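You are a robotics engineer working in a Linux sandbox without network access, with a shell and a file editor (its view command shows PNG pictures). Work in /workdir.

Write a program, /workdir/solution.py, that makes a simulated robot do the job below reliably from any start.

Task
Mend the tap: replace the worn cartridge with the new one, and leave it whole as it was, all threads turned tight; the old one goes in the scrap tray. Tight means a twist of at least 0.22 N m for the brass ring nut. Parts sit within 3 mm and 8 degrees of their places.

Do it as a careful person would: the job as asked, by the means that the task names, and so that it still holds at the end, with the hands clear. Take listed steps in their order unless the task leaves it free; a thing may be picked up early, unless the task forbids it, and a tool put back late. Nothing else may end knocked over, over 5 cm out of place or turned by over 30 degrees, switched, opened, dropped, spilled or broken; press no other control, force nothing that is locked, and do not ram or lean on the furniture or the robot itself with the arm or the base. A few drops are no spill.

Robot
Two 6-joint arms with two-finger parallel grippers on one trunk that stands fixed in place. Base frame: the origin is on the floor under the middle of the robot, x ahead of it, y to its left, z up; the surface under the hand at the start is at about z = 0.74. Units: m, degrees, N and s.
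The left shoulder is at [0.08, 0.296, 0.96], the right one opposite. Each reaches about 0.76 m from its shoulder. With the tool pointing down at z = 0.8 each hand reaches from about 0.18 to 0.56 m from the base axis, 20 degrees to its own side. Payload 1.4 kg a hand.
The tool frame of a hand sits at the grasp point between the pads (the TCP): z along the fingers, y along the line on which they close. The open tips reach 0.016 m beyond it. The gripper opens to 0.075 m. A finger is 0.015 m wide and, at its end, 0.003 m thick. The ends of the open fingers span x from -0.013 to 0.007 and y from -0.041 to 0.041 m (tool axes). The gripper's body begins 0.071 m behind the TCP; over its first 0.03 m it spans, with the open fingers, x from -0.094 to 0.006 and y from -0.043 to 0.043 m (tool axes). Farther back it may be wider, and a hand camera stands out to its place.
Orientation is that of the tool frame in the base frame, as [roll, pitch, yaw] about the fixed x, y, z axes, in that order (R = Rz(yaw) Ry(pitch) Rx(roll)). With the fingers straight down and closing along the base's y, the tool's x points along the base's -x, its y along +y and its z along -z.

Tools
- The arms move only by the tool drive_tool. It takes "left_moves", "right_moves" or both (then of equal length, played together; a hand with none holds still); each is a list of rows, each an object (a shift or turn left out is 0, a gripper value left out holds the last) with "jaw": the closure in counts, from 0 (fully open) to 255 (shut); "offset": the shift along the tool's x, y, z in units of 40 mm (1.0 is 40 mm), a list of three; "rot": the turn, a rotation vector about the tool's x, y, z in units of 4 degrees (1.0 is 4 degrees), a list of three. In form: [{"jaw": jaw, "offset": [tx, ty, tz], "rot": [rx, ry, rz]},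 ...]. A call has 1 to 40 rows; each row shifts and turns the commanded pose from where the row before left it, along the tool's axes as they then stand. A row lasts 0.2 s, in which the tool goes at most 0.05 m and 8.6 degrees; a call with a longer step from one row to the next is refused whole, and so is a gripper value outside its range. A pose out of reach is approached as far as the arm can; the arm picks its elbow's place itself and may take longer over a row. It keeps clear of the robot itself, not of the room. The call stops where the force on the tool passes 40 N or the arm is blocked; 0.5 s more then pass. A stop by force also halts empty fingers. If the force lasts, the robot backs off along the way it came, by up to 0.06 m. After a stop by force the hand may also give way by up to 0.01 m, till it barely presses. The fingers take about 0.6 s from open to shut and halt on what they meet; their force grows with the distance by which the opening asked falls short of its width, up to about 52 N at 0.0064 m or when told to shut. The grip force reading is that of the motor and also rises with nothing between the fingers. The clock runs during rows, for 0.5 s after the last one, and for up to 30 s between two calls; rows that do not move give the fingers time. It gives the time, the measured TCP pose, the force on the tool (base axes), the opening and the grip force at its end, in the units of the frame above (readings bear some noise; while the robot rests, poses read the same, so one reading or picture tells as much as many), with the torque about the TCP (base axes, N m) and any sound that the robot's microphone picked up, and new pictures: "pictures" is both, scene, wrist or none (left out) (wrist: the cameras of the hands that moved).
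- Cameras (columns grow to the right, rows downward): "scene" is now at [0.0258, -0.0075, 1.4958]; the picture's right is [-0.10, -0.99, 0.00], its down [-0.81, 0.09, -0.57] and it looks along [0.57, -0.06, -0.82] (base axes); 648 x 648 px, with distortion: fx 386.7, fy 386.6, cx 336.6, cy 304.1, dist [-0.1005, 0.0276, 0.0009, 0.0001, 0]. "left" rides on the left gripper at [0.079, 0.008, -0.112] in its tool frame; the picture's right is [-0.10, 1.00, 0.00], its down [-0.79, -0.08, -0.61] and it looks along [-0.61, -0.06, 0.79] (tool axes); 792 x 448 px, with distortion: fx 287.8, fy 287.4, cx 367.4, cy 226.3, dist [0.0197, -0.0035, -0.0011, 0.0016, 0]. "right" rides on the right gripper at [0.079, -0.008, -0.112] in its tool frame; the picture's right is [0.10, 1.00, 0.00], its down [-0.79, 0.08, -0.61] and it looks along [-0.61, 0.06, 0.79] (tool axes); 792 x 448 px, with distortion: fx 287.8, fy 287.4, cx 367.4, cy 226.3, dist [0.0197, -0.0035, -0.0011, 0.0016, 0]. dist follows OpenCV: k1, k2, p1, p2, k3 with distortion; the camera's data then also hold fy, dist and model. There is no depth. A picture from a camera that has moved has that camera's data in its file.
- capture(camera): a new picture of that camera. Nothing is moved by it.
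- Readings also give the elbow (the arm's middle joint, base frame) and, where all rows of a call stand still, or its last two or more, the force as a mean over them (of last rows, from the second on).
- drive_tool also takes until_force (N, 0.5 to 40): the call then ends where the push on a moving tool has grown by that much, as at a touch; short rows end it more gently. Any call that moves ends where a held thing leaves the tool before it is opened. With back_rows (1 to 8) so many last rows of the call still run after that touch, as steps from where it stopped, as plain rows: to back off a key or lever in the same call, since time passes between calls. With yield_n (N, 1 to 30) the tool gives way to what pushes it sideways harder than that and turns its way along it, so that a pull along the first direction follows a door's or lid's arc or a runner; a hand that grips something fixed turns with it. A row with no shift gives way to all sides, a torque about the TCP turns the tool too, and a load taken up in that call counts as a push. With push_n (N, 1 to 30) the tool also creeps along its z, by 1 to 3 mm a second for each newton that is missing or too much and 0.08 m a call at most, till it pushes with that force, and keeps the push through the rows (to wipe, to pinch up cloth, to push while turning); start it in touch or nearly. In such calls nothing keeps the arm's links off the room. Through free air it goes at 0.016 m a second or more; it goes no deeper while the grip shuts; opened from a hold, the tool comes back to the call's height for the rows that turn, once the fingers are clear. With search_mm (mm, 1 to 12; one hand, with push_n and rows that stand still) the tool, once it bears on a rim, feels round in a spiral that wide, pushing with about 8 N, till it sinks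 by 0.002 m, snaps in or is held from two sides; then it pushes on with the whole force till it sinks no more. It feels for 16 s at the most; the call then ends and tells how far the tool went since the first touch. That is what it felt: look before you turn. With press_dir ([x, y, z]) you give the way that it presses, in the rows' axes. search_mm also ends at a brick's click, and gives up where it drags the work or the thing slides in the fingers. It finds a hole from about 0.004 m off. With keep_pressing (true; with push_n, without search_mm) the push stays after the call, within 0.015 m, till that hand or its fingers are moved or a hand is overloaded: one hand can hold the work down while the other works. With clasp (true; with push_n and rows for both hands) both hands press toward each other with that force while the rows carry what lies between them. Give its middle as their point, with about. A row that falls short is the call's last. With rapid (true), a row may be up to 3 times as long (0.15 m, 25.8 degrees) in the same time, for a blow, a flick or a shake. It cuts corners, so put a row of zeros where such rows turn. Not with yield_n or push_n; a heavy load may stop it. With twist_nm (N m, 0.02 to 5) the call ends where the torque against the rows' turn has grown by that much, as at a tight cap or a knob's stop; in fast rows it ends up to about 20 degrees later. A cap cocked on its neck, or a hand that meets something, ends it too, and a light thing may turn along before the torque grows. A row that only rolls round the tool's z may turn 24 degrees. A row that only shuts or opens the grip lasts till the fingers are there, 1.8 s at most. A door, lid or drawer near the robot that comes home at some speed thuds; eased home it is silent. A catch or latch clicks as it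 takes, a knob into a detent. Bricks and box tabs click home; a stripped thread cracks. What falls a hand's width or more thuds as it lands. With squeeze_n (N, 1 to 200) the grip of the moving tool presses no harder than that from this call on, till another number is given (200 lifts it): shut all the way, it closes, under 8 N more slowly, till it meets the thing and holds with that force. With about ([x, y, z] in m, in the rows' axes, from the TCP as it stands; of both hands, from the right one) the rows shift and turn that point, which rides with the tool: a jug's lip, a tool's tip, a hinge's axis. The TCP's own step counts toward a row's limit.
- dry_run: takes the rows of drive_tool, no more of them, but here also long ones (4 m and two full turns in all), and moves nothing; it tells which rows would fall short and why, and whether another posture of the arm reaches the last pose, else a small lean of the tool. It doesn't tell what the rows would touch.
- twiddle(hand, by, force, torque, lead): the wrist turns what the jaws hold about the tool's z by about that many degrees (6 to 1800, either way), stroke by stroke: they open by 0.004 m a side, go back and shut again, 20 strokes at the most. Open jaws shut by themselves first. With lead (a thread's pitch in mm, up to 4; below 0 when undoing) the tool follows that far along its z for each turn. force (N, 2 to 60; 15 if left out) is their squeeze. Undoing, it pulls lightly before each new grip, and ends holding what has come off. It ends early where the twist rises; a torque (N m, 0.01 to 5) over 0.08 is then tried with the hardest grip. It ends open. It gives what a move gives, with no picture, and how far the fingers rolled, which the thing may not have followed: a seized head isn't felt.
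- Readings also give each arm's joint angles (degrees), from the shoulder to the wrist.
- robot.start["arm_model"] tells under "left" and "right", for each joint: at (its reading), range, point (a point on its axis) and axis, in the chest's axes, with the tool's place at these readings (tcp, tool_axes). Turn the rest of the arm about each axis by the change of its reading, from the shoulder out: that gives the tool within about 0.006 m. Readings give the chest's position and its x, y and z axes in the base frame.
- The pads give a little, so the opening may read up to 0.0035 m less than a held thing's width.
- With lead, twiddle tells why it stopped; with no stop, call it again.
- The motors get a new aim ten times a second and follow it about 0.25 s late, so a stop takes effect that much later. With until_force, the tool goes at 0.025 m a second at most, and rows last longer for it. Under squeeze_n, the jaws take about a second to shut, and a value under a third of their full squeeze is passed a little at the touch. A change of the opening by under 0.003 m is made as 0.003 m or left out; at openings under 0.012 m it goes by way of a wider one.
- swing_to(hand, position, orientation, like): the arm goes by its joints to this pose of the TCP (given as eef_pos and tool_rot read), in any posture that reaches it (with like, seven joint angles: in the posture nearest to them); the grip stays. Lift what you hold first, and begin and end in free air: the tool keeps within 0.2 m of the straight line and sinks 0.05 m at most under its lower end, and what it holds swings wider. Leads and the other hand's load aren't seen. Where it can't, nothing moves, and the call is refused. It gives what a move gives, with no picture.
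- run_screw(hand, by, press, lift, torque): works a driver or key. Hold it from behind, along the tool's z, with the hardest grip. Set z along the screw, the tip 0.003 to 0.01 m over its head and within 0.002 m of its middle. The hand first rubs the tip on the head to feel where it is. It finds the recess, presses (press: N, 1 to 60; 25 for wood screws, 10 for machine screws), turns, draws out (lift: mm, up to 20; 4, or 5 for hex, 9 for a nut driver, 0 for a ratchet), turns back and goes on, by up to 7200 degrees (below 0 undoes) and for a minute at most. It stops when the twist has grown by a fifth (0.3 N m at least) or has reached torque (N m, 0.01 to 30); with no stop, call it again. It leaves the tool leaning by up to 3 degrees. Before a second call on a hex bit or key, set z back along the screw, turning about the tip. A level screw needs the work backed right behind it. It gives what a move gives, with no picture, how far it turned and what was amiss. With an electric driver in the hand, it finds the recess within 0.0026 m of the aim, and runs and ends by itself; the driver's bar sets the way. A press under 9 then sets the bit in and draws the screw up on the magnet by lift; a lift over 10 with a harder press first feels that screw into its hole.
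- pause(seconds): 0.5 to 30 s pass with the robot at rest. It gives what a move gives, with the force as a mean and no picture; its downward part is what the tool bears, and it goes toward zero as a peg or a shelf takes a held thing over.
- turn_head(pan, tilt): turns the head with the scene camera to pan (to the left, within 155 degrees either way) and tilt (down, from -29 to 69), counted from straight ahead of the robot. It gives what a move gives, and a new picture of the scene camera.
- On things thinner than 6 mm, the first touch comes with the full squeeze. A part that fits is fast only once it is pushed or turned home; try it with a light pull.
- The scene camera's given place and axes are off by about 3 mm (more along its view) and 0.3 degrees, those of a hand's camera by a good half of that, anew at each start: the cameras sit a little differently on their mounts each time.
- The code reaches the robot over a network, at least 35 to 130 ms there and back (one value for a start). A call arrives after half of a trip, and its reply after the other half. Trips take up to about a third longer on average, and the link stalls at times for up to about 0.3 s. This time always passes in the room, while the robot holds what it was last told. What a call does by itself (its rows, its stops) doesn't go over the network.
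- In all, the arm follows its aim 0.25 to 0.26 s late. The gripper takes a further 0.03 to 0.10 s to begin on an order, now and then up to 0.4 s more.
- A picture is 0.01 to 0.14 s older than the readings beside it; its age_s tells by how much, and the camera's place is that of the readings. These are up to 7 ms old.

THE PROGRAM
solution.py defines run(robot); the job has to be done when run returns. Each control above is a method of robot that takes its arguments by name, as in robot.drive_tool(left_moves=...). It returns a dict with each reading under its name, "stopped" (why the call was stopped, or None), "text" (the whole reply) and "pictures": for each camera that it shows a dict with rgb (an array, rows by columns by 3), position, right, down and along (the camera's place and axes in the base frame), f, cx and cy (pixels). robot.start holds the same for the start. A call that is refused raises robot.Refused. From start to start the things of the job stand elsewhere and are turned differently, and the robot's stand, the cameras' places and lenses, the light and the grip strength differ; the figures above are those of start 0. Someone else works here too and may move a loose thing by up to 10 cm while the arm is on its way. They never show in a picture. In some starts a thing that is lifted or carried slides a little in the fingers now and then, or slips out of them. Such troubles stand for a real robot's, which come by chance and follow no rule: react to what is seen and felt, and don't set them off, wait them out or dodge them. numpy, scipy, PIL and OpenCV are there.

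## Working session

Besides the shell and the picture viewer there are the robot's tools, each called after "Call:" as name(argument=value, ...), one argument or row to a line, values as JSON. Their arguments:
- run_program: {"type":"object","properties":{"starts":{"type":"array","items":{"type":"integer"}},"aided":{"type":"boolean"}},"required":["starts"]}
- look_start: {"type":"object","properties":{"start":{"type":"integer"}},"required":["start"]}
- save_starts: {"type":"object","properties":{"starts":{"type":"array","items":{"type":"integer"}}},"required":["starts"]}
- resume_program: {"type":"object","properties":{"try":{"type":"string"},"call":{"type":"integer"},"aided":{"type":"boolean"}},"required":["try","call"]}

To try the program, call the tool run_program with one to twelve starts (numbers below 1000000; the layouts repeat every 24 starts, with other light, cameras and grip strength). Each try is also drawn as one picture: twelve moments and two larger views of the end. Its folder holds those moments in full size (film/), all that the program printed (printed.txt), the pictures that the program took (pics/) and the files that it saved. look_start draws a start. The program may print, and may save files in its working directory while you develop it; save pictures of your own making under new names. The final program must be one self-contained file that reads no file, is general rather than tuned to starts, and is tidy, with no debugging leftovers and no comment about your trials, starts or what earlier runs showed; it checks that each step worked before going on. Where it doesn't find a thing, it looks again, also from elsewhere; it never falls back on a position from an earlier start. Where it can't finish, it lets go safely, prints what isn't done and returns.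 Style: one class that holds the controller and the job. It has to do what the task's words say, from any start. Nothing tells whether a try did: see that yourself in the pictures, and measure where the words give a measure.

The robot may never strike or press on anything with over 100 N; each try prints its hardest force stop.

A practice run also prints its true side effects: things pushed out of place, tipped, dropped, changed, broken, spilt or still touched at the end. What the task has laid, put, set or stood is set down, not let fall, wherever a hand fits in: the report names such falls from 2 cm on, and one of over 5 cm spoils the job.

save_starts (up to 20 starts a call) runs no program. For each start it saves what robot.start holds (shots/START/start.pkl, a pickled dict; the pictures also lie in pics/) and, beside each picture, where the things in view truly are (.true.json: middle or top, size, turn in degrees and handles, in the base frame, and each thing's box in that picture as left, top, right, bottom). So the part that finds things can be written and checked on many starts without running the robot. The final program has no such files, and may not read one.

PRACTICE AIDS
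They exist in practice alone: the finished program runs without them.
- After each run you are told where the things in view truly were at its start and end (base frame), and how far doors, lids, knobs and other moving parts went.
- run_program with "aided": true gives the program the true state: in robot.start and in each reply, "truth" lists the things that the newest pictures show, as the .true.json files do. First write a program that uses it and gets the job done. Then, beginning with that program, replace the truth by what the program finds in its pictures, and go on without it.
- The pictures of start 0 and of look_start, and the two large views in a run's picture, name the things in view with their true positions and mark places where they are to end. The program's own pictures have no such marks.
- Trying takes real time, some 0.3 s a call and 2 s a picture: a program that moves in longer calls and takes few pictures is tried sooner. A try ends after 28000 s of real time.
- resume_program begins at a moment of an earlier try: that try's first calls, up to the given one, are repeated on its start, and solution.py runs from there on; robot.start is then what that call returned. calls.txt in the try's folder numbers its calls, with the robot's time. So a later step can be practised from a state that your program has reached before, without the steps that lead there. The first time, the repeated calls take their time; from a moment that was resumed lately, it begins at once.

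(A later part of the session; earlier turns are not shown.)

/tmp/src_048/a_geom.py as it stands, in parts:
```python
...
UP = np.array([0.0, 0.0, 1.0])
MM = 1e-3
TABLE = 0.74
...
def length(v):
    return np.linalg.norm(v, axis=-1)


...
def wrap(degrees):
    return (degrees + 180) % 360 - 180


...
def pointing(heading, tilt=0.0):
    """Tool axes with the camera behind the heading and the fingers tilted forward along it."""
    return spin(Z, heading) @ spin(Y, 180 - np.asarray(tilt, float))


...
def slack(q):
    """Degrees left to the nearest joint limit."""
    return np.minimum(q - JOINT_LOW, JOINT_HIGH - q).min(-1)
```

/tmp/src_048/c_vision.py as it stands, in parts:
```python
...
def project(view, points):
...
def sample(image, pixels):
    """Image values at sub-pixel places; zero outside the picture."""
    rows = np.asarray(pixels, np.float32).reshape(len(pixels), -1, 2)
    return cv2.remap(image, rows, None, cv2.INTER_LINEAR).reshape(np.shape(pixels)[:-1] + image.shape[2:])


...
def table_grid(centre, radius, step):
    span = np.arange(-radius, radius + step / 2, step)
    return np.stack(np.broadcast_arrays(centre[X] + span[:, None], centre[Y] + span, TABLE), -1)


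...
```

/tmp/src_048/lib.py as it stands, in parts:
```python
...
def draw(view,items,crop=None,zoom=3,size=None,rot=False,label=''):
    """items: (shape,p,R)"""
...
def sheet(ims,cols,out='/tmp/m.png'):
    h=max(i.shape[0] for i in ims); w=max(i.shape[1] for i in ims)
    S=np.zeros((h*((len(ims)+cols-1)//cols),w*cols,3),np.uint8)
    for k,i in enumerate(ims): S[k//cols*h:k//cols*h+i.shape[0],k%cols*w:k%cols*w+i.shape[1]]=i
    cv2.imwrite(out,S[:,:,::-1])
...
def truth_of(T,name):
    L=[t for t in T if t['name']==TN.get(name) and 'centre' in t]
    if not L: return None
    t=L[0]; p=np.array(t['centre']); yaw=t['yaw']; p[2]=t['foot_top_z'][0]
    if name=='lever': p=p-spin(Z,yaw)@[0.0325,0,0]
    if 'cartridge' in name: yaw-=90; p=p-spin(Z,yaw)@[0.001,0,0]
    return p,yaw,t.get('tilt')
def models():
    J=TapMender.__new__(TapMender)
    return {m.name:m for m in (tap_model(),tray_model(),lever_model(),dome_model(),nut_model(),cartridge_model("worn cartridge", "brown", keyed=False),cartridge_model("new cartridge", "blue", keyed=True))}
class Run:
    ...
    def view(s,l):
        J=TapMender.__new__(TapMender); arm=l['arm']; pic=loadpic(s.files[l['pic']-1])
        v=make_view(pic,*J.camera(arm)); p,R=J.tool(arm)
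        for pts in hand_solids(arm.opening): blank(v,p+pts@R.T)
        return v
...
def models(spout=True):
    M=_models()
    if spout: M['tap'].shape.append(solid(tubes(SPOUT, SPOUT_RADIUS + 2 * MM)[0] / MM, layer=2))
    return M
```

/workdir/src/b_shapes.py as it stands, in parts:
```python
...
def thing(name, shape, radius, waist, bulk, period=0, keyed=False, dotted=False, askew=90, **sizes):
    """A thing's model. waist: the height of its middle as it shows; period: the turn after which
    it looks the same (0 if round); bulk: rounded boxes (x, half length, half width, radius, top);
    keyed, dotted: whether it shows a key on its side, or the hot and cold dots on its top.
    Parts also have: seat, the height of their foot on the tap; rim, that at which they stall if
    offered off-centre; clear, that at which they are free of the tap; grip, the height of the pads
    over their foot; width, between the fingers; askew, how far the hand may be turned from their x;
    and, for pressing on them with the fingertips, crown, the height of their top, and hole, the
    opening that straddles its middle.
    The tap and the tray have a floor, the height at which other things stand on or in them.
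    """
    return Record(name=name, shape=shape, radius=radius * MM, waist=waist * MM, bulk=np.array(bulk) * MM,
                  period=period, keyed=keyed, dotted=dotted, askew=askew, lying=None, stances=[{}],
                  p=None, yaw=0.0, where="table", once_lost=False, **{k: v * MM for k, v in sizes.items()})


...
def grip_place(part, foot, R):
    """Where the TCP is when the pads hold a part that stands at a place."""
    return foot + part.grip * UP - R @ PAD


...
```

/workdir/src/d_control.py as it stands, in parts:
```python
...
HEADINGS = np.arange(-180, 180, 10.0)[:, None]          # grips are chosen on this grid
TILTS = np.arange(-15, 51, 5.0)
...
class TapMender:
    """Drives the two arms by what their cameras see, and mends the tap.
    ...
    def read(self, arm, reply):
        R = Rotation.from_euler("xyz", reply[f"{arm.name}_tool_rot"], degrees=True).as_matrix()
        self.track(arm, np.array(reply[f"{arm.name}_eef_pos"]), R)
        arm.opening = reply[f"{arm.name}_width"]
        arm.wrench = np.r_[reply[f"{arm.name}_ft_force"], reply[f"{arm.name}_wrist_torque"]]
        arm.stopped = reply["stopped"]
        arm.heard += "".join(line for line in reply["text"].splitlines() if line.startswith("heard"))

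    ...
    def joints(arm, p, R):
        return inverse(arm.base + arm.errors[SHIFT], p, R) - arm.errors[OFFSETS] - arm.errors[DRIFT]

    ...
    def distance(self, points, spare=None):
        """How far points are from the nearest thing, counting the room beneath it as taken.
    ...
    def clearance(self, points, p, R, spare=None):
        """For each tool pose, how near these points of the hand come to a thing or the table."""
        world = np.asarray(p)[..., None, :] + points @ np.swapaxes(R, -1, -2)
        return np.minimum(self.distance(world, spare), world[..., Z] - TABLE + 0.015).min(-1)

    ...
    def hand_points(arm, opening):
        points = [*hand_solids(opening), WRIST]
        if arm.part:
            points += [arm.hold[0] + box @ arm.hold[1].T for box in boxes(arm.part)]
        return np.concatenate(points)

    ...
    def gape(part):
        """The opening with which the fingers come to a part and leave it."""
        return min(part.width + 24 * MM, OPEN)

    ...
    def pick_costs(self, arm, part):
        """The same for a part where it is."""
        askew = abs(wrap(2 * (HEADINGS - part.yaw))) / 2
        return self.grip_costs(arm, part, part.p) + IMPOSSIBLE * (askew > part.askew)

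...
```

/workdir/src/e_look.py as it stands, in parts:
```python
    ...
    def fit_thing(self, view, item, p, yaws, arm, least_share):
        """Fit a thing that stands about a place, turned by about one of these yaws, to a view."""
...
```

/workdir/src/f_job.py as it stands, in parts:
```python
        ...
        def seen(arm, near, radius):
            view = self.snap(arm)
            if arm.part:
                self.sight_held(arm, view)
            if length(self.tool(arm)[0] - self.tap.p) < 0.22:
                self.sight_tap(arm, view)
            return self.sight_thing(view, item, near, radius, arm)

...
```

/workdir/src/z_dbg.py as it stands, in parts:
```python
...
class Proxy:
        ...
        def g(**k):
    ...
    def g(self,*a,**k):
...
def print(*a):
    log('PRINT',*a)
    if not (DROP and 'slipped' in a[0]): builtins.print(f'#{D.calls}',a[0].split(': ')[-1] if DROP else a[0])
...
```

```bash
cd /workdir; cat > /tmp/why.py <<'E'
exec(open('/workdir/src/lib.py').read())
import sys
def load(d,st):
    J=TapMender.__new__(TapMender); J.__dict__=pickle.load(open(glob.glob(f'/workdir/runs/{d}')[0]+f'/state_{st}.pkl','rb'))[0]
    M=models()
    for it in (J.tap,J.tray,*J.parts):
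        k=[s.get('lying') is it.lying for s in it.stances].index(True) if it.lying else 0
        n=M[it.name]; vars(n).update(n.stances[k]); vars(it).update({a:b for a,b in vars(n).items() if a not in('p','yaw','where','once_lost')})
    return J
if __name__=='__main__':
  for s in sys.argv[1:]:
    d,st,name=s.split(':'); J=load(d,st); it=getattr(J,name)
    print(s,(it.p-J.tap.p)*1e3,round(it.yaw),it.lying and it.lying.turn,'best',[round(J.pick_costs(a,it).min(),2) for a in J.arms])
    for arm in J.arms:
        if length((it.p-arm.base)[:2])>0.75: continue
        R=pointing(HEADINGS,TILTS); p=grip_place(it,it.p,R)
        margin=np.minimum(slack(J.joints(arm,p,R)),slack(J.joints(arm,p+0.03*UP,R)))
        room=J.clearance(J.hand_points(arm,J.gape(it)),p,R,it.p)
        ok=(abs(wrap(2*(HEADINGS-it.yaw)))/2<=it.askew)&(margin>0)
        if not ok.any(): print('  ',arm.name,'unreachable',length((it.p-arm.base)[:2])); continue
        i,j=np.unravel_index(np.argmax(np.where(ok,room,-1)),ok.shape)
        P=J.hand_points(arm,J.gape(it)); W=p[i,j]+P@R[i,j].T; k=J.distance(W,it.p).argmin()
        print('  ',arm.name,'dist %.3f'%length((it.p-arm.base)[:2]),'n',ok.sum(),'grip',HEADINGS[i,0],TILTS[j],'room %.1f'%(room[i,j]*1e3),'point',P[k]*1e3,'at',(W[k]-J.tap.p)*1e3)
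E
python3 /tmp/why.py 050_start103:118:lever 050_start105:390:lever 050_start106:316:lever 050_start107:165:lever; src/lg 050_start105 . 2000 | grep -B22 -A3 "#343 t" | grep -v "follow\|settle" | head -40
```

```text
050_start103:118:lever [46.98 97.77  0.  ] -4 0 best [np.float64(10.79), np.float64(15.61)]
   left dist 0.497 n 9 grip 0.0 10.0 room 0.0 point [ -3.  -24.5  16. ] at [52.8  73.27 23.9 ]
050_start105:390:lever [  60.94 -214.75    0.  ] 119 None best [np.float64(16.0), np.float64(12.57)]
   right dist 0.553 n 55 grip -40.0 50.0 room 2.1 point [  45.  -25. -100.] at [ -39.92 -162.75   48.1 ]
050_start106:316:lever [-23.53  91.43   0.  ] 11 0 best [np.float64(11.24), np.float64(15.59)]
   left dist 0.402 n 13 grip 10.0 -10.0 room 0.0 point [ -3.  -24.5  16. ] at [-16.28  67.83  22.34]
050_start107:165:lever [138.18 323.84   0.  ] -79 0 best [np.float64(10.98), np.float64(13.58)]
   left unreachable 0.6796604308618596
  push(right,19) #322 t349.1 r p[-1.3 -1.2 130.1] h-103 tl4.8,-0.0 w40.8 F[-0.4 0.3 16.] Tz0.01
  !! 323 ['heard: snap']
  push(right,23) #323 t350.3 r p[-1.7 -1.4 128.2] h-103 tl4.9,-0.2 w40.8 F[0.9 -0.7 20.2] Tz0.04
  release(right,tap) #325 t352.2 r p[-3.4 -0.6 128.] h-103 tl4.6,-0.3 w64.8 F[2.4 0.5 0.3] Tz0.04
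  rise(right,0.168) #326 t353.4 r p[-3.3 -0.7 172.5] h-103 tl4.5,0.2 w64.8 F[-5. -0.2 -1.7] Tz-0.02
> take_off(lever) #326 t353.4
  travel(right,0.065) #327 t355.4 r p[-0.1 1.5 170.7] h-100 tl4.8,0.1 w64.8 F[-6.6 -1.6 -1.9] Tz-0.01
  sight_tap(right) pic 71 True [(96, 0.75)] x [-0.5 -0.1 -0.4 -0. 0.1 0.1] p [-0.6 1.6 170.9]
  sight_tap(right) pic 72 True [(93, 0.79)] x [-0.5 1.4 0.9 0.2 0. 0.] p [-3.8 0.2 129.7]
  sight_tap(right) pic 73 True [(93, 0.78)] x [0.9 -0.9 -0. -0.1 -0.1 -0.1] p [-1.4 -0.9 133.7]
  grasp(right,lever) #338 t363.4 r p[1.1 -0.7 134.4] h-101 tl4.7,0.1 w40.8 F[-3.1 1.2 0.1] Tz-0.25
  sight_held(right) pic 74 True [(30, 0.88), (31, 0.89)] hold [3.8 -0.8 19.9] x [-0.7 2.7 1.3 -0.3 0.1 0.9] ERR [-0.6 2.2 0.2] yaw -0.7 tilt 0.5/0
  sight_tap(right) pic 74 True [(94, 0.91)] x [-0.2 -0.6 -0.2 -0.1 0. 0.1] p [0.5 -0.3 134.5]
   held at [0.1 2. 114.3] ERR [-0.5 2.6 0.3] yaw -0.7 tilt 0.4/0
  push(right,-8) #340 t364.7 r p[-0.2 -0. 136.] h-101 tl4.5,-0.1 w40.8 F[-5.3 1.5 -7.8] Tz-0.13
  push(right,-12) #341 t365.9 r p[-0.1 -0. 136.8] h-101 tl4.5,-0.1 w40.8 F[-0.1 1.3 -10.2] Tz-0.11
  push(right,-15) #342 t367.0 r p[-0.2 0.3 137.3] h-101 tl4.4,-0.1 w40.8 F[0.4 2.6 -13.4] Tz-0.10
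  !! 343 ['heard: pop, thud', 'stopped in row 3 (right hand): the held thing left the tool; the commanded pose is now the measured one']
  SLIP 343 [[0.036, 0.5674, 1.0032], [0.5235, -0.2378, 0.9354]]
PRINT Setback while taking the lever off: the lever slipped out of the fingers
> recover() #343 t368.8
  rise(left,0.168) #344 t369.6 l p[-490.9 814.6 263.2] h96 tl11.0,-0.3 w75.1 F[-0.3 1.1 -0.7] Tz0.00
  rise(right,0.168) #345 t370.8 r p[1.5 1.6 192.8] h-101 tl2.3,3.9 w58.3 F[-1.8 0.6 -0.7] Tz0.01
> take_off(lever) #345 t370.8
```

```bash
cd /workdir; grep -n "stand_up\|INJECT\|^> \|release(.*lost" runs/050_start107/log.txt | cut -c1-90 | head -50; printf 'def run(robot):\n    robot.pause(seconds=1)\n' > solution.py
```

```text
6:> calibrate(left,3) #3 t8.9
13:> take_off(lever) #9 t21.3
32:    INJECT lever 6 13 [-2.8 -1.5 139.4]
34:> recover() #26 t43.5
43:> take_off(lever) #31 t49.8
44:> put_on(lever) #31 t49.8
59:    INJECT lever 6 13 [-77.6 212.8 70.4]
62:> recover() #48 t71.9
68:> put_on(lever) #52 t74.8
113:> take_off(lever) #97 t118.8
137:    INJECT lever 11 18 [-3.5 -0.3 140.9]
140:> recover() #119 t141.4
146:> take_off(lever) #123 t144.3
147:> put_on(lever) #123 t144.3
163:    INJECT lever 5 12 [38.1 131.4 67.3]
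165:> recover() #136 t163.1
196:    > stand_up(lever) #157 t219.6
202:> recover() #159 t225.0
210:    > stand_up(lever) #165 t233.6
217:> recover() #165 t233.6
223:    > stand_up(lever) #169 t238.4
230:> recover() #169 t238.4
236:    > stand_up(lever) #173 t242.9
264:      release(left,lost) #206 t279.4 l p[-135.8 154.9 32.4] h42 tl25.6,50.2 w48.7 F[1.
268:> put_on(lever) #209 t282.6
327:> take_off(lever) #273 t354.4
351:    INJECT lever 14 21 [-2.5 1.6 138.8]
354:> recover() #304 t385.0
360:> take_off(lever) #308 t388.1
361:> put_on(lever) #308 t388.1
367:> recover() #310 t391.8
373:    > stand_up(lever) #314 t396.7
384:        INJECT lever 4 9 [-28.6 201.9 -0.]
386:> recover() #324 t411.4
392:> put_on(lever) #328 t415.1
399:> recover() #330 t421.8
405:    > stand_up(lever) #334 t427.9
439:      release(left,lost) #368 t472.0 l p[-141.4 161.8 18.3] h130 tl-21.4,0.1 w65.1 F[0
443:> put_on(lever) #371 t475.1
488:> take_off(lever) #415 t520.3
513:    INJECT lever 15 22 [-4.1 -0.7 138.8]
516:> recover() #438 t544.7
522:> take_off(lever) #442 t547.9
```

Call:
resume_program(
  try="050_start107",
  call=138,
)

```text
start 107: the program ran to its end; ended at 167 s after 1 calls; force stops 0; side effects: mt lever was dropped, not set down; picture: runs/051_start107/film.png
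truly, at the start (base frame, m): new cartridge middle [0.517, -0.02, 0.773], turned 38.0 degrees; chrome dome middle [0.49, 0.35, 0.832], turned -90.0 degrees; tap lever middle [0.49, 0.318, 0.871], turned -90.0 degrees; scrap tray top [0.324, 0.037, 0.744], turned -103.0 degrees; 60 mm tile wedge middle [0.305, -0.26, 0.746], turned -99.0 degrees; scrap tray middle [0.324, 0.037, 0.755], turned -103.0 degrees
truly, at the end (base frame, m): new cartridge middle [0.517, -0.02, 0.773], turned 38.0 degrees; chrome dome middle [0.49, 0.35, 0.832], turned -90.0 degrees; tap lever middle [0.625, 0.604, 0.756], turned 65.0 degrees; worn cartridge middle [0.489, 0.35, 0.838], turned -90.0 degrees; scrap tray top [0.324, 0.037, 0.744], turned -103.0 degrees; leaflet middle [0.802, 0.241, 0.873], turned -77.0 degrees; scrap tray middle [0.324, 0.037, 0.755], turned -103.0 degrees
```

```bash
cd /workdir; src/lg 050_start102 "recover() #201" 30 "follow|settle|sight_tap|rise"; src/lg 050_start107 . 2000 | grep "sight_thing(lever" | sed -n '28,50p'
```

```text
> recover() #201 t242.3
  > retrieve(lever) #203 t244.3
    travel(left,0.075) #204 t246.2 l p[0.1 0.5 163.6] h-90 tl4.9,-0.6 w75.0 F[-1.1 -1. 0.9] Tz0.02
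    height_over_seat(lever,0.4) inf [..] #206 t246.2 l p[0.7 1.1 163.3] h-90 tl4.9,-0.6 w75.0 F[-1.1 -1. 0.9] Tz0.02
    > find(left,lever) #206 t246.2
      sight_thing(lever,0.13,left) pic 46 False [..]
      travel(left) #208 t252.4 l p[-48.2 -6.5 203.1] h0 tl4.9,0.3 w75.0 F[-3.6 0.3 -1.] Tz-0.05
      sight_thing(lever,0.22,left) pic 47 True [..] [-34.1 197.8 0.] 155 ERR [0.6 -2.1 10.] yaw 11.3 tilt 0.0/174
> put_on(lever) #209 t252.4
  > pick(left,lever) #209 t252.4
    travel(left,0.065) #210 t259.5 l p[-36.2 195.8 93.7] h140 tl5.2,0.4 w65.1 F[0.9 0.4 1.3] Tz-0.05
    > find(left,lever) #210 t259.5
      sight_thing(lever,0.13,left) pic 48 True [..] [-35.6 202. 0.] 148 ERR [-0.8 2.1 10.] yaw 4.3 tilt 0.0/174
    sight_thing(lever,0,left) pic 49 True [(31, 0.42)] [-33.5 201.1 0.] 147 ERR [1.2 1.2 10.] yaw 2.8 tilt 0.0/174
    sight_thing(lever,0,left) pic 50 True [(32, 0.44)] [-32.8 201.1 0.] 144 ERR [1.9 1.2 10.] yaw 0.2 tilt 0.0/174
    grasp(left,lever) #220 t268.0 l p[-33.2 200.7 20.7] h140 tl5.1,0.0 w40.9 F[0.6 0.9 0.1] Tz0.01
    sight_held(left) pic 51 True [(23, 0.4), (20, 0.36)] hold [1. -0.9 20.4] x [-1.8 1.9 -2.1 0. -0.1 1.6] ERR [2.8 0.6 10.3] yaw 2.2 tilt 0.5/174
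  > offer(lever,0.122) #222 t269.6
     carry zmax 192 room 23
    travel(left,None) #223 t277.6 l p[0.5 1.4 172.3] h-96 tl4.7,0.0 w40.9 F[-7.3 0.9 -2.2] Tz0.05
    sight_held(left) pic 52 True [(26, 0.45), (26, 0.45)] hold [1.3 -1.2 20.1] x [-1.2 -0.4 0.6 0. 0.4 5.9] ERR [-0.1 3.7 10.1] yaw 5.7 tilt 0.6/175
     held at [0. 1.1 151.6] ERR [-0.1 3.6 9.6] yaw 5.8 tilt 0.5/175
    > align() #226 t279.5
      sight_held(left) pic 53 True [(25, 0.44), (26, 0.46)] hold [2. -0.9 18.4] x [-0.8 0.8 2.7 -0.3 0.6 6.4] ERR [-0.3 4.3 11.5] yaw 5.6 tilt 0.5/174
       held at [-1.1 2.1 133.7] ERR [0.1 4.7 11.7] yaw 5.6 tilt 0.4/174
      sight_held(left) pic 54 True [(26, 0.46), (26, 0.46)] hold [2.2 -0.9 18.2] x [-0.8 0.6 2.4 -0.2 0.4 6.4] ERR [0.6 5. 12.6] yaw 6.1 tilt 0.5/175
       held at [-0.4 1.7 133.1] ERR [0.2 4.4 12.1] yaw 6.2 tilt 0.4/175
      sight_held(left) pic 55 True [(22, 0.38), (23, 0.41)] hold [1.2 -1.1 20.5] x [-1.3 -1.1 -0.8 0.1 0.4 5.9] ERR [0.6 2.6 10.1] yaw 5.8 tilt 0.4/175
       held at [0.8 -0.8 131.6] ERR [0.4 2.8 9.6] yaw 5.8 tilt 0.4/175
      sight_held(left) pic 56 True [(26, 0.46), (28, 0.49)] hold [2. -1.1 18.6] x [-0.6 1.3 3.5 -0.4 0.5 6.5] ERR [0.2 4.2 11.7] yaw 6.3 tilt 0.3/174
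        sight_thing(lever,0,left) pic 53 True [(21, 0.66)] [126.3 224.4 0.] 64 LYING3 ERR [5. -0.1 13.] yaw -0.6 tilt 0.0/90
        sight_thing(lever,0,left) pic 54 False [(17, 0.53)]
        sight_thing(lever,0.13,left) pic 57 True [..] [-129.3 155.7 0.] 75 ERR [0.1 2.1 0.] yaw -0.4 tilt 0.0/0
      sight_thing(lever,0.13,left) pic 58 True [..] [-127.1 156.5 0.] 75 ERR [2.3 2.9 0.] yaw -0.1 tilt 0.0/0
    sight_thing(lever,0,left) pic 59 True [(71, 0.97)] [-127. 157.1 0.] 75 ERR [2.4 3.5 0.] yaw 0.4 tilt 0.0/0
    sight_thing(lever,0,left) pic 60 True [(66, 0.9)] [-126.9 157.2 0.] 75 ERR [2.5 3.6 0.] yaw 0.2 tilt 0.0/0
      sight_thing(lever,0.13,left) pic 75 True [..] [-26. 201.3 0.] -12 ERR [0.5 2.6 10.] yaw -8.9 tilt 0.0/174
      sight_thing(lever,0.13,left) pic 76 True [..] [-26.9 201.5 0.] -4 LYING1 ERR [-0.5 2.8 10.] yaw -0.5 tilt 0.0/174
      sight_thing(lever,0.13,left) pic 77 True [..] [-25.4 201.4 0.] -4 LYING1 ERR [1.1 2.7 10.] yaw -0.5 tilt 0.0/174
          sight_thing(lever,0.13,left) pic 78 True [..] [-27.7 201.4 0.] -4 LYING1 ERR [-1.2 2.7 10.] yaw -0.8 tilt 0.0/174
        sight_thing(lever,0,left) pic 79 True [(37, 0.8)] [-29.4 201.2 0.] -7 LYING1 ERR [-2.9 2.5 10.] yaw -3.5 tilt 0.0/174
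        sight_thing(lever,0,left) pic 80 True [(32, 0.7)] [-28.6 200.8 0.] -9 LYING1 ERR [-2.1 2.1 10.] yaw -6.2 tilt 0.0/174
      sight_thing(lever,0.13,left) pic 81 True [..] [-7.3 180.5 0.] 149 ERR [5.9 1.1 10.] yaw 141.0 tilt 0.0/174
      sight_thing(lever,0.13,left) pic 82 True [..] [-11.5 179.8 0.] 8 LYING1 ERR [1.7 0.3 10.] yaw -0.1 tilt 0.0/174
      sight_thing(lever,0.13,left) pic 83 True [..] [-11.2 179.5 0.] 9 LYING1 ERR [2. 0. 10.] yaw 0.9 tilt 0.0/174
          sight_thing(lever,0.13,left) pic 84 True [..] [-15.7 178.7 0.] 8 LYING1 ERR [-2.5 -0.8 10.] yaw -0.2 tilt 0.0/174
        sight_thing(lever,0,left) pic 85 True [(38, 0.84)] [-16.7 179.3 0.] 8 LYING1 ERR [-3.5 -0.2 10.] yaw -0.2 tilt 0.0/174
        sight_thing(lever,0,left) pic 86 True [(34, 0.74)] [-13.8 179.8 0.] 3 LYING1 ERR [-0.7 0.3 10.] yaw -5.2 tilt 0.0/174
        sight_thing(lever,0.13,left) pic 89 True [..] [-140.8 161.8 0.] -39 ERR [1.4 -0.7 0.] yaw 0.2 tilt 0.0/0
      sight_thing(lever,0.13,left) pic 90 True [..] [-142. 164.6 0.] -39 ERR [0.3 2.1 0.] yaw -0.4 tilt 0.0/0
    sight_thing(lever,0,left) pic 91 True [(69, 0.97)] [-141.6 164.4 0.] -39 ERR [0.7 1.9 0.] yaw -0.5 tilt 0.0/0
    sight_thing(lever,0,left) pic 92 True [(72, 0.96)] [-142.1 164.6 0.] -40 ERR [0.1 2.2 0.] yaw -0.6 tilt 0.0/0
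      sight_thing(lever,0.13,left) pic 105 True [..] [-26.8 253.8 0.] -28 ERR [1. 2.1 10.] yaw -16.5 tilt 0.0/174
```

```bash
cd /workdir; cat /tmp/t12.py; python3 /tmp/t12.py 050_start102:47,48 050_start107:75,81,105
```

```text
exec(open('/workdir/src/lib.py').read())
import sys,copy
ims=[]
for spec in sys.argv[1:]:
    d,ks=spec.split(':'); r=Run(d)
    for k in map(int,ks.split(',')):
        l=[x for x in r.looks if x['pic']==k and x['kind']=='sight_thing'][0]; v=r.view(l)
        J=TapMender.__new__(TapMender); M=models(); J.tap=M['tap']; J.tap.p,J.tap.yaw=l['tap'].p,l['tap'].yaw; J.tray=M['scrap tray']; J.lever=it=M['lever']; it.where='lost'
        sc=[]; f=J.fit_thing
        def ft(view,m,*a):
            o=f(view,m,*a); sc.append(([s['lying'] is m.lying for s in it.stances].index(True),o.score,o.lesson[2].share)); return o
        J.fit_thing=ft
        t0=time.time(); ok=J.sight_thing(v,it,*l['args'],copy.deepcopy(l['arm']))
        t=[t for t in l['truth'] if t['name']=='tap lever' and 'centre' in t]
        best=[max((s[1:] for s in sc if s[0]==i),default=(0,0)) for i in range(4)]
        print(d,k,ok,'%.1fs'%(time.time()-t0),' '.join('%.1f/%.2f'%b for b in best),end=' ')
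        if ok and t:
            t=t[0]; print('tilt',t['tilt'],'dp',(it.p+spin(Z,it.yaw)@[0.0325,0,0]-l['off']-t['centre'])[:2]*1e3,'dyaw %.1f'%wrap(it.yaw-t['yaw']),end='')
        print()
        if ok:
            p=it.p+spin(Z,it.yaw)@[0.03,0,0.02]; c=project(v,p); h=int(max(30,0.07*v.focal[0]/length(p-v.p)))
            ims.append(draw(v,[(it.shape,it.p,spin(Z,it.yaw))],crop=(c,h),size=300,label=f'{d}:{k}'))
sheet(ims,5)
050_start102 47 True 1.3s 2.0/0.59 0.6/0.58 0.0/0.38 0.0/0.48 tilt 174 dp [-2.65 -7.6 ] dyaw 11.3
050_start102 48 True 1.1s 2.4/0.61 1.1/0.74 0.0/0.21 0.0/0.31 tilt 174 dp [-2.2   0.11] dyaw 4.3
050_start107 75 True 1.0s 1.7/0.59 1.0/0.81 0.0/0.52 0.0/0.34 tilt 174 dp [-0.2  -2.41] dyaw -8.9
050_start107 81 True 0.8s 2.2/0.75 1.4/0.86 0.0/0.39 0.0/0.48 tilt 174 dp [-54.12  13.28] dyaw 141.0
050_start107 105 True 0.9s 1.8/0.61 1.5/0.94 0.0/0.41 0.0/0.38 tilt 174 dp [-2.22 -6.69] dyaw -16.5
```

View /tmp/m.png

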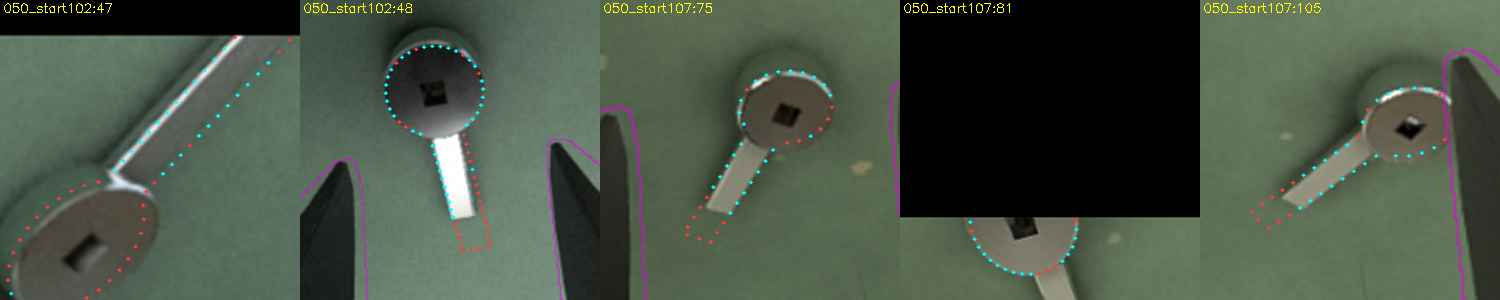

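```bash
cd /workdir; cat > /tmp/t18.py <<'E'
exec(open('/workdir/src/lib.py').read())
import copy
rows=[]; crops={0:[],1:[]}
J=TapMender.__new__(TapMender)
for d in sorted(glob.glob('/workdir/runs/0[45]*')):
    if not os.path.exists(d+'/looks.pkl'): continue
    r=Run(os.path.basename(d)); seen=set(); n=0
    for l in r.looks:
        if l['kind']!='sight_thing' or l['arm'] is None or l['item'].name!='lever' or not l['args'][1] or l['pic'] in seen or l['pic']>len(r.files): continue
        t=truth_of(l['truth'],'lever')
        if t is None or 10<t[2]<170 or t[0][2]>0.75: continue
        inv=t[2]>90; n+=1
        if not inv and n>3 or n>25: continue
        seen.add(l['pic']); v=r.view(l); M=models(); it=M['lever']; J.tap=M['tap']; J.lever=it
        vars(it).update(it.stances[int(inv)])
        p=t[0]+l['off']; p[2]=TABLE
        f=J.fit_thing(v,it,p,[t[1]],l['arm'],0.5)
        if not f.score: continue
        px=project(v,table_grid(f.p,11*MM,MM)+25*MM*UP)
        if sample(v.open,px).mean()<0.7: continue
        hot=sample(v.red-v.blue,px); g=sample(cv2.GaussianBlur(v.rgb,(0,0),0.8),px); lum=g.mean(-1); R_,G_,B_=np.moveaxis(g,-1,0)
        med=np.median(g.reshape(-1,3),0); gn=g/med
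        diff=gn[...,0]-gn[...,2]
        rows.append((inv,os.path.basename(d),l['pic'],hot.max(),-hot.min(),diff.max(),-diff.min(),(gn[...,0]-gn[...,1]).max(),lum.min()/np.median(lum),length(f.p-v.p),med.mean()))
        c=project(v,f.p+25*MM*UP); crops[inv].append((hot.max() if inv else -hot.max(),draw(v,[],(c,int(0.024*v.focal[0]/length(f.p-v.p))+2),size=110)))
for inv in (0,1):
    A=np.array([x[3:] for x in rows if x[0]==inv]); print(inv,len(A)); print(np.percentile(A,[0,3,10,50,90,97,100],axis=0))
sheet([c[1] for inv in (0,1) for c in sorted(crops[inv],key=lambda c:-c[0])[:20]],10)
E
python3 /tmp/t18.py
```

```text
0 50
[[  0.42   0.16   0.33   0.24   0.31   0.33   0.21  64.07]
 [  0.64   0.48   0.58   0.52   0.6    0.37   0.21  65.83]
 [  0.79   0.62   0.78   0.75   0.78   0.4    0.22  68.99]
 [  1.04   0.89   1.26   1.23   1.3    0.48   0.22  80.82]
 [  1.09   0.95   1.52   1.46   1.53   0.79   0.3  104.71]
 [  1.12   0.98   1.54   1.55   1.57   0.83   0.33 126.04]
 [  1.13   0.98   1.57   1.55   1.6    0.92   0.41 172.12]]
1 87
[[  0.03  -0.1    0.     0.     0.     0.     0.19  23.96]
 [  0.04  -0.04   0.01   0.01   0.01   0.     0.19  29.18]
 [  0.07  -0.03   0.02   0.02   0.01   0.02   0.19  40.51]
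 [  0.15   0.03   0.05   0.07   0.04   0.18   0.23  61.51]
 [  0.24   0.27   0.13   0.3    0.13   0.35   0.36 135.02]
 [  0.51   0.43   1.01   0.47   0.79   0.49   0.44 229.41]
 [  0.84   0.53   1.74   1.47   1.33   0.79   0.51 254.64]]
```

View /tmp/m.png

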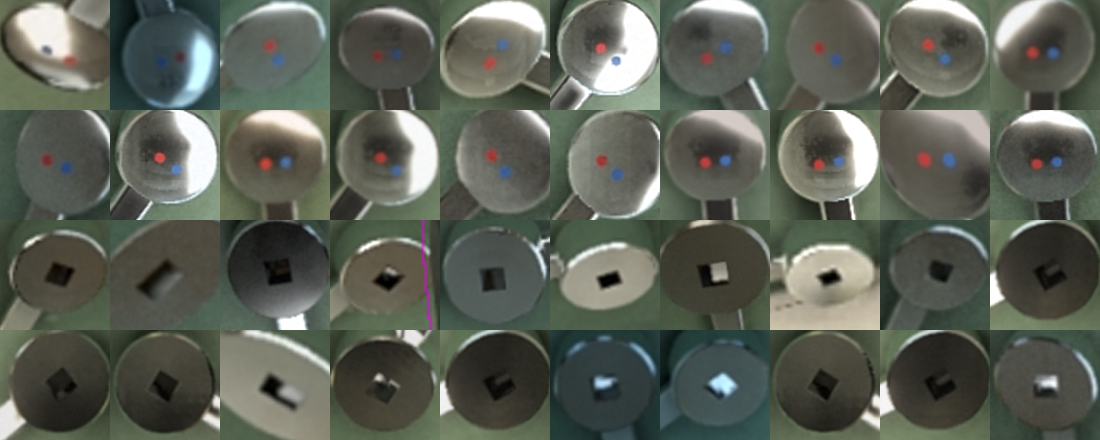

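```bash
cd /workdir; grep -n "bulk" src/[a-f]_*.py | cut -c1-190
```

```text
src/b_shapes.py:22:def thing(name, shape, radius, waist, bulk, period=0, keyed=False, dotted=False, askew=90, **sizes):
src/b_shapes.py:24:    it looks the same (0 if round); bulk: rounded boxes (x, half length, half width, radius, top);
src/b_shapes.py:33:    return Record(name=name, shape=shape, radius=radius * MM, waist=waist * MM, bulk=np.array(bulk) * MM,
src/b_shapes.py:43:def stance(shape, waist, bulk, grip, width, askew, **remedy):
src/b_shapes.py:48:    return dict(shape=shape, waist=waist * MM, bulk=np.array(bulk) * MM, grip=grip * MM, width=width * MM,
src/b_shapes.py:59:    return (abs((points - item.p) @ spin(Z, item.yaw))[..., :2] < item.bulk[0, 1:3]).all(-1)
src/b_shapes.py:66:            for x, half_length, half_width, radius, top in item.bulk]
src/b_shapes.py:74:    bulk = [(0, 75, 65, 0, 24), (0, 0, 0, 27, 85)]
src/b_shapes.py:75:    return thing("tap", [plate, *bolts, body], 70, 18, bulk, period=180, floor=18)
src/d_control.py:260:                for middle, half_length, half_width, radius, top in item.bulk:
src/f_job.py:105:        self.settle(arm, grip(part.bulk[:, 4].max() - part.grip + 0.017), R, 2.5 * MM)
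```

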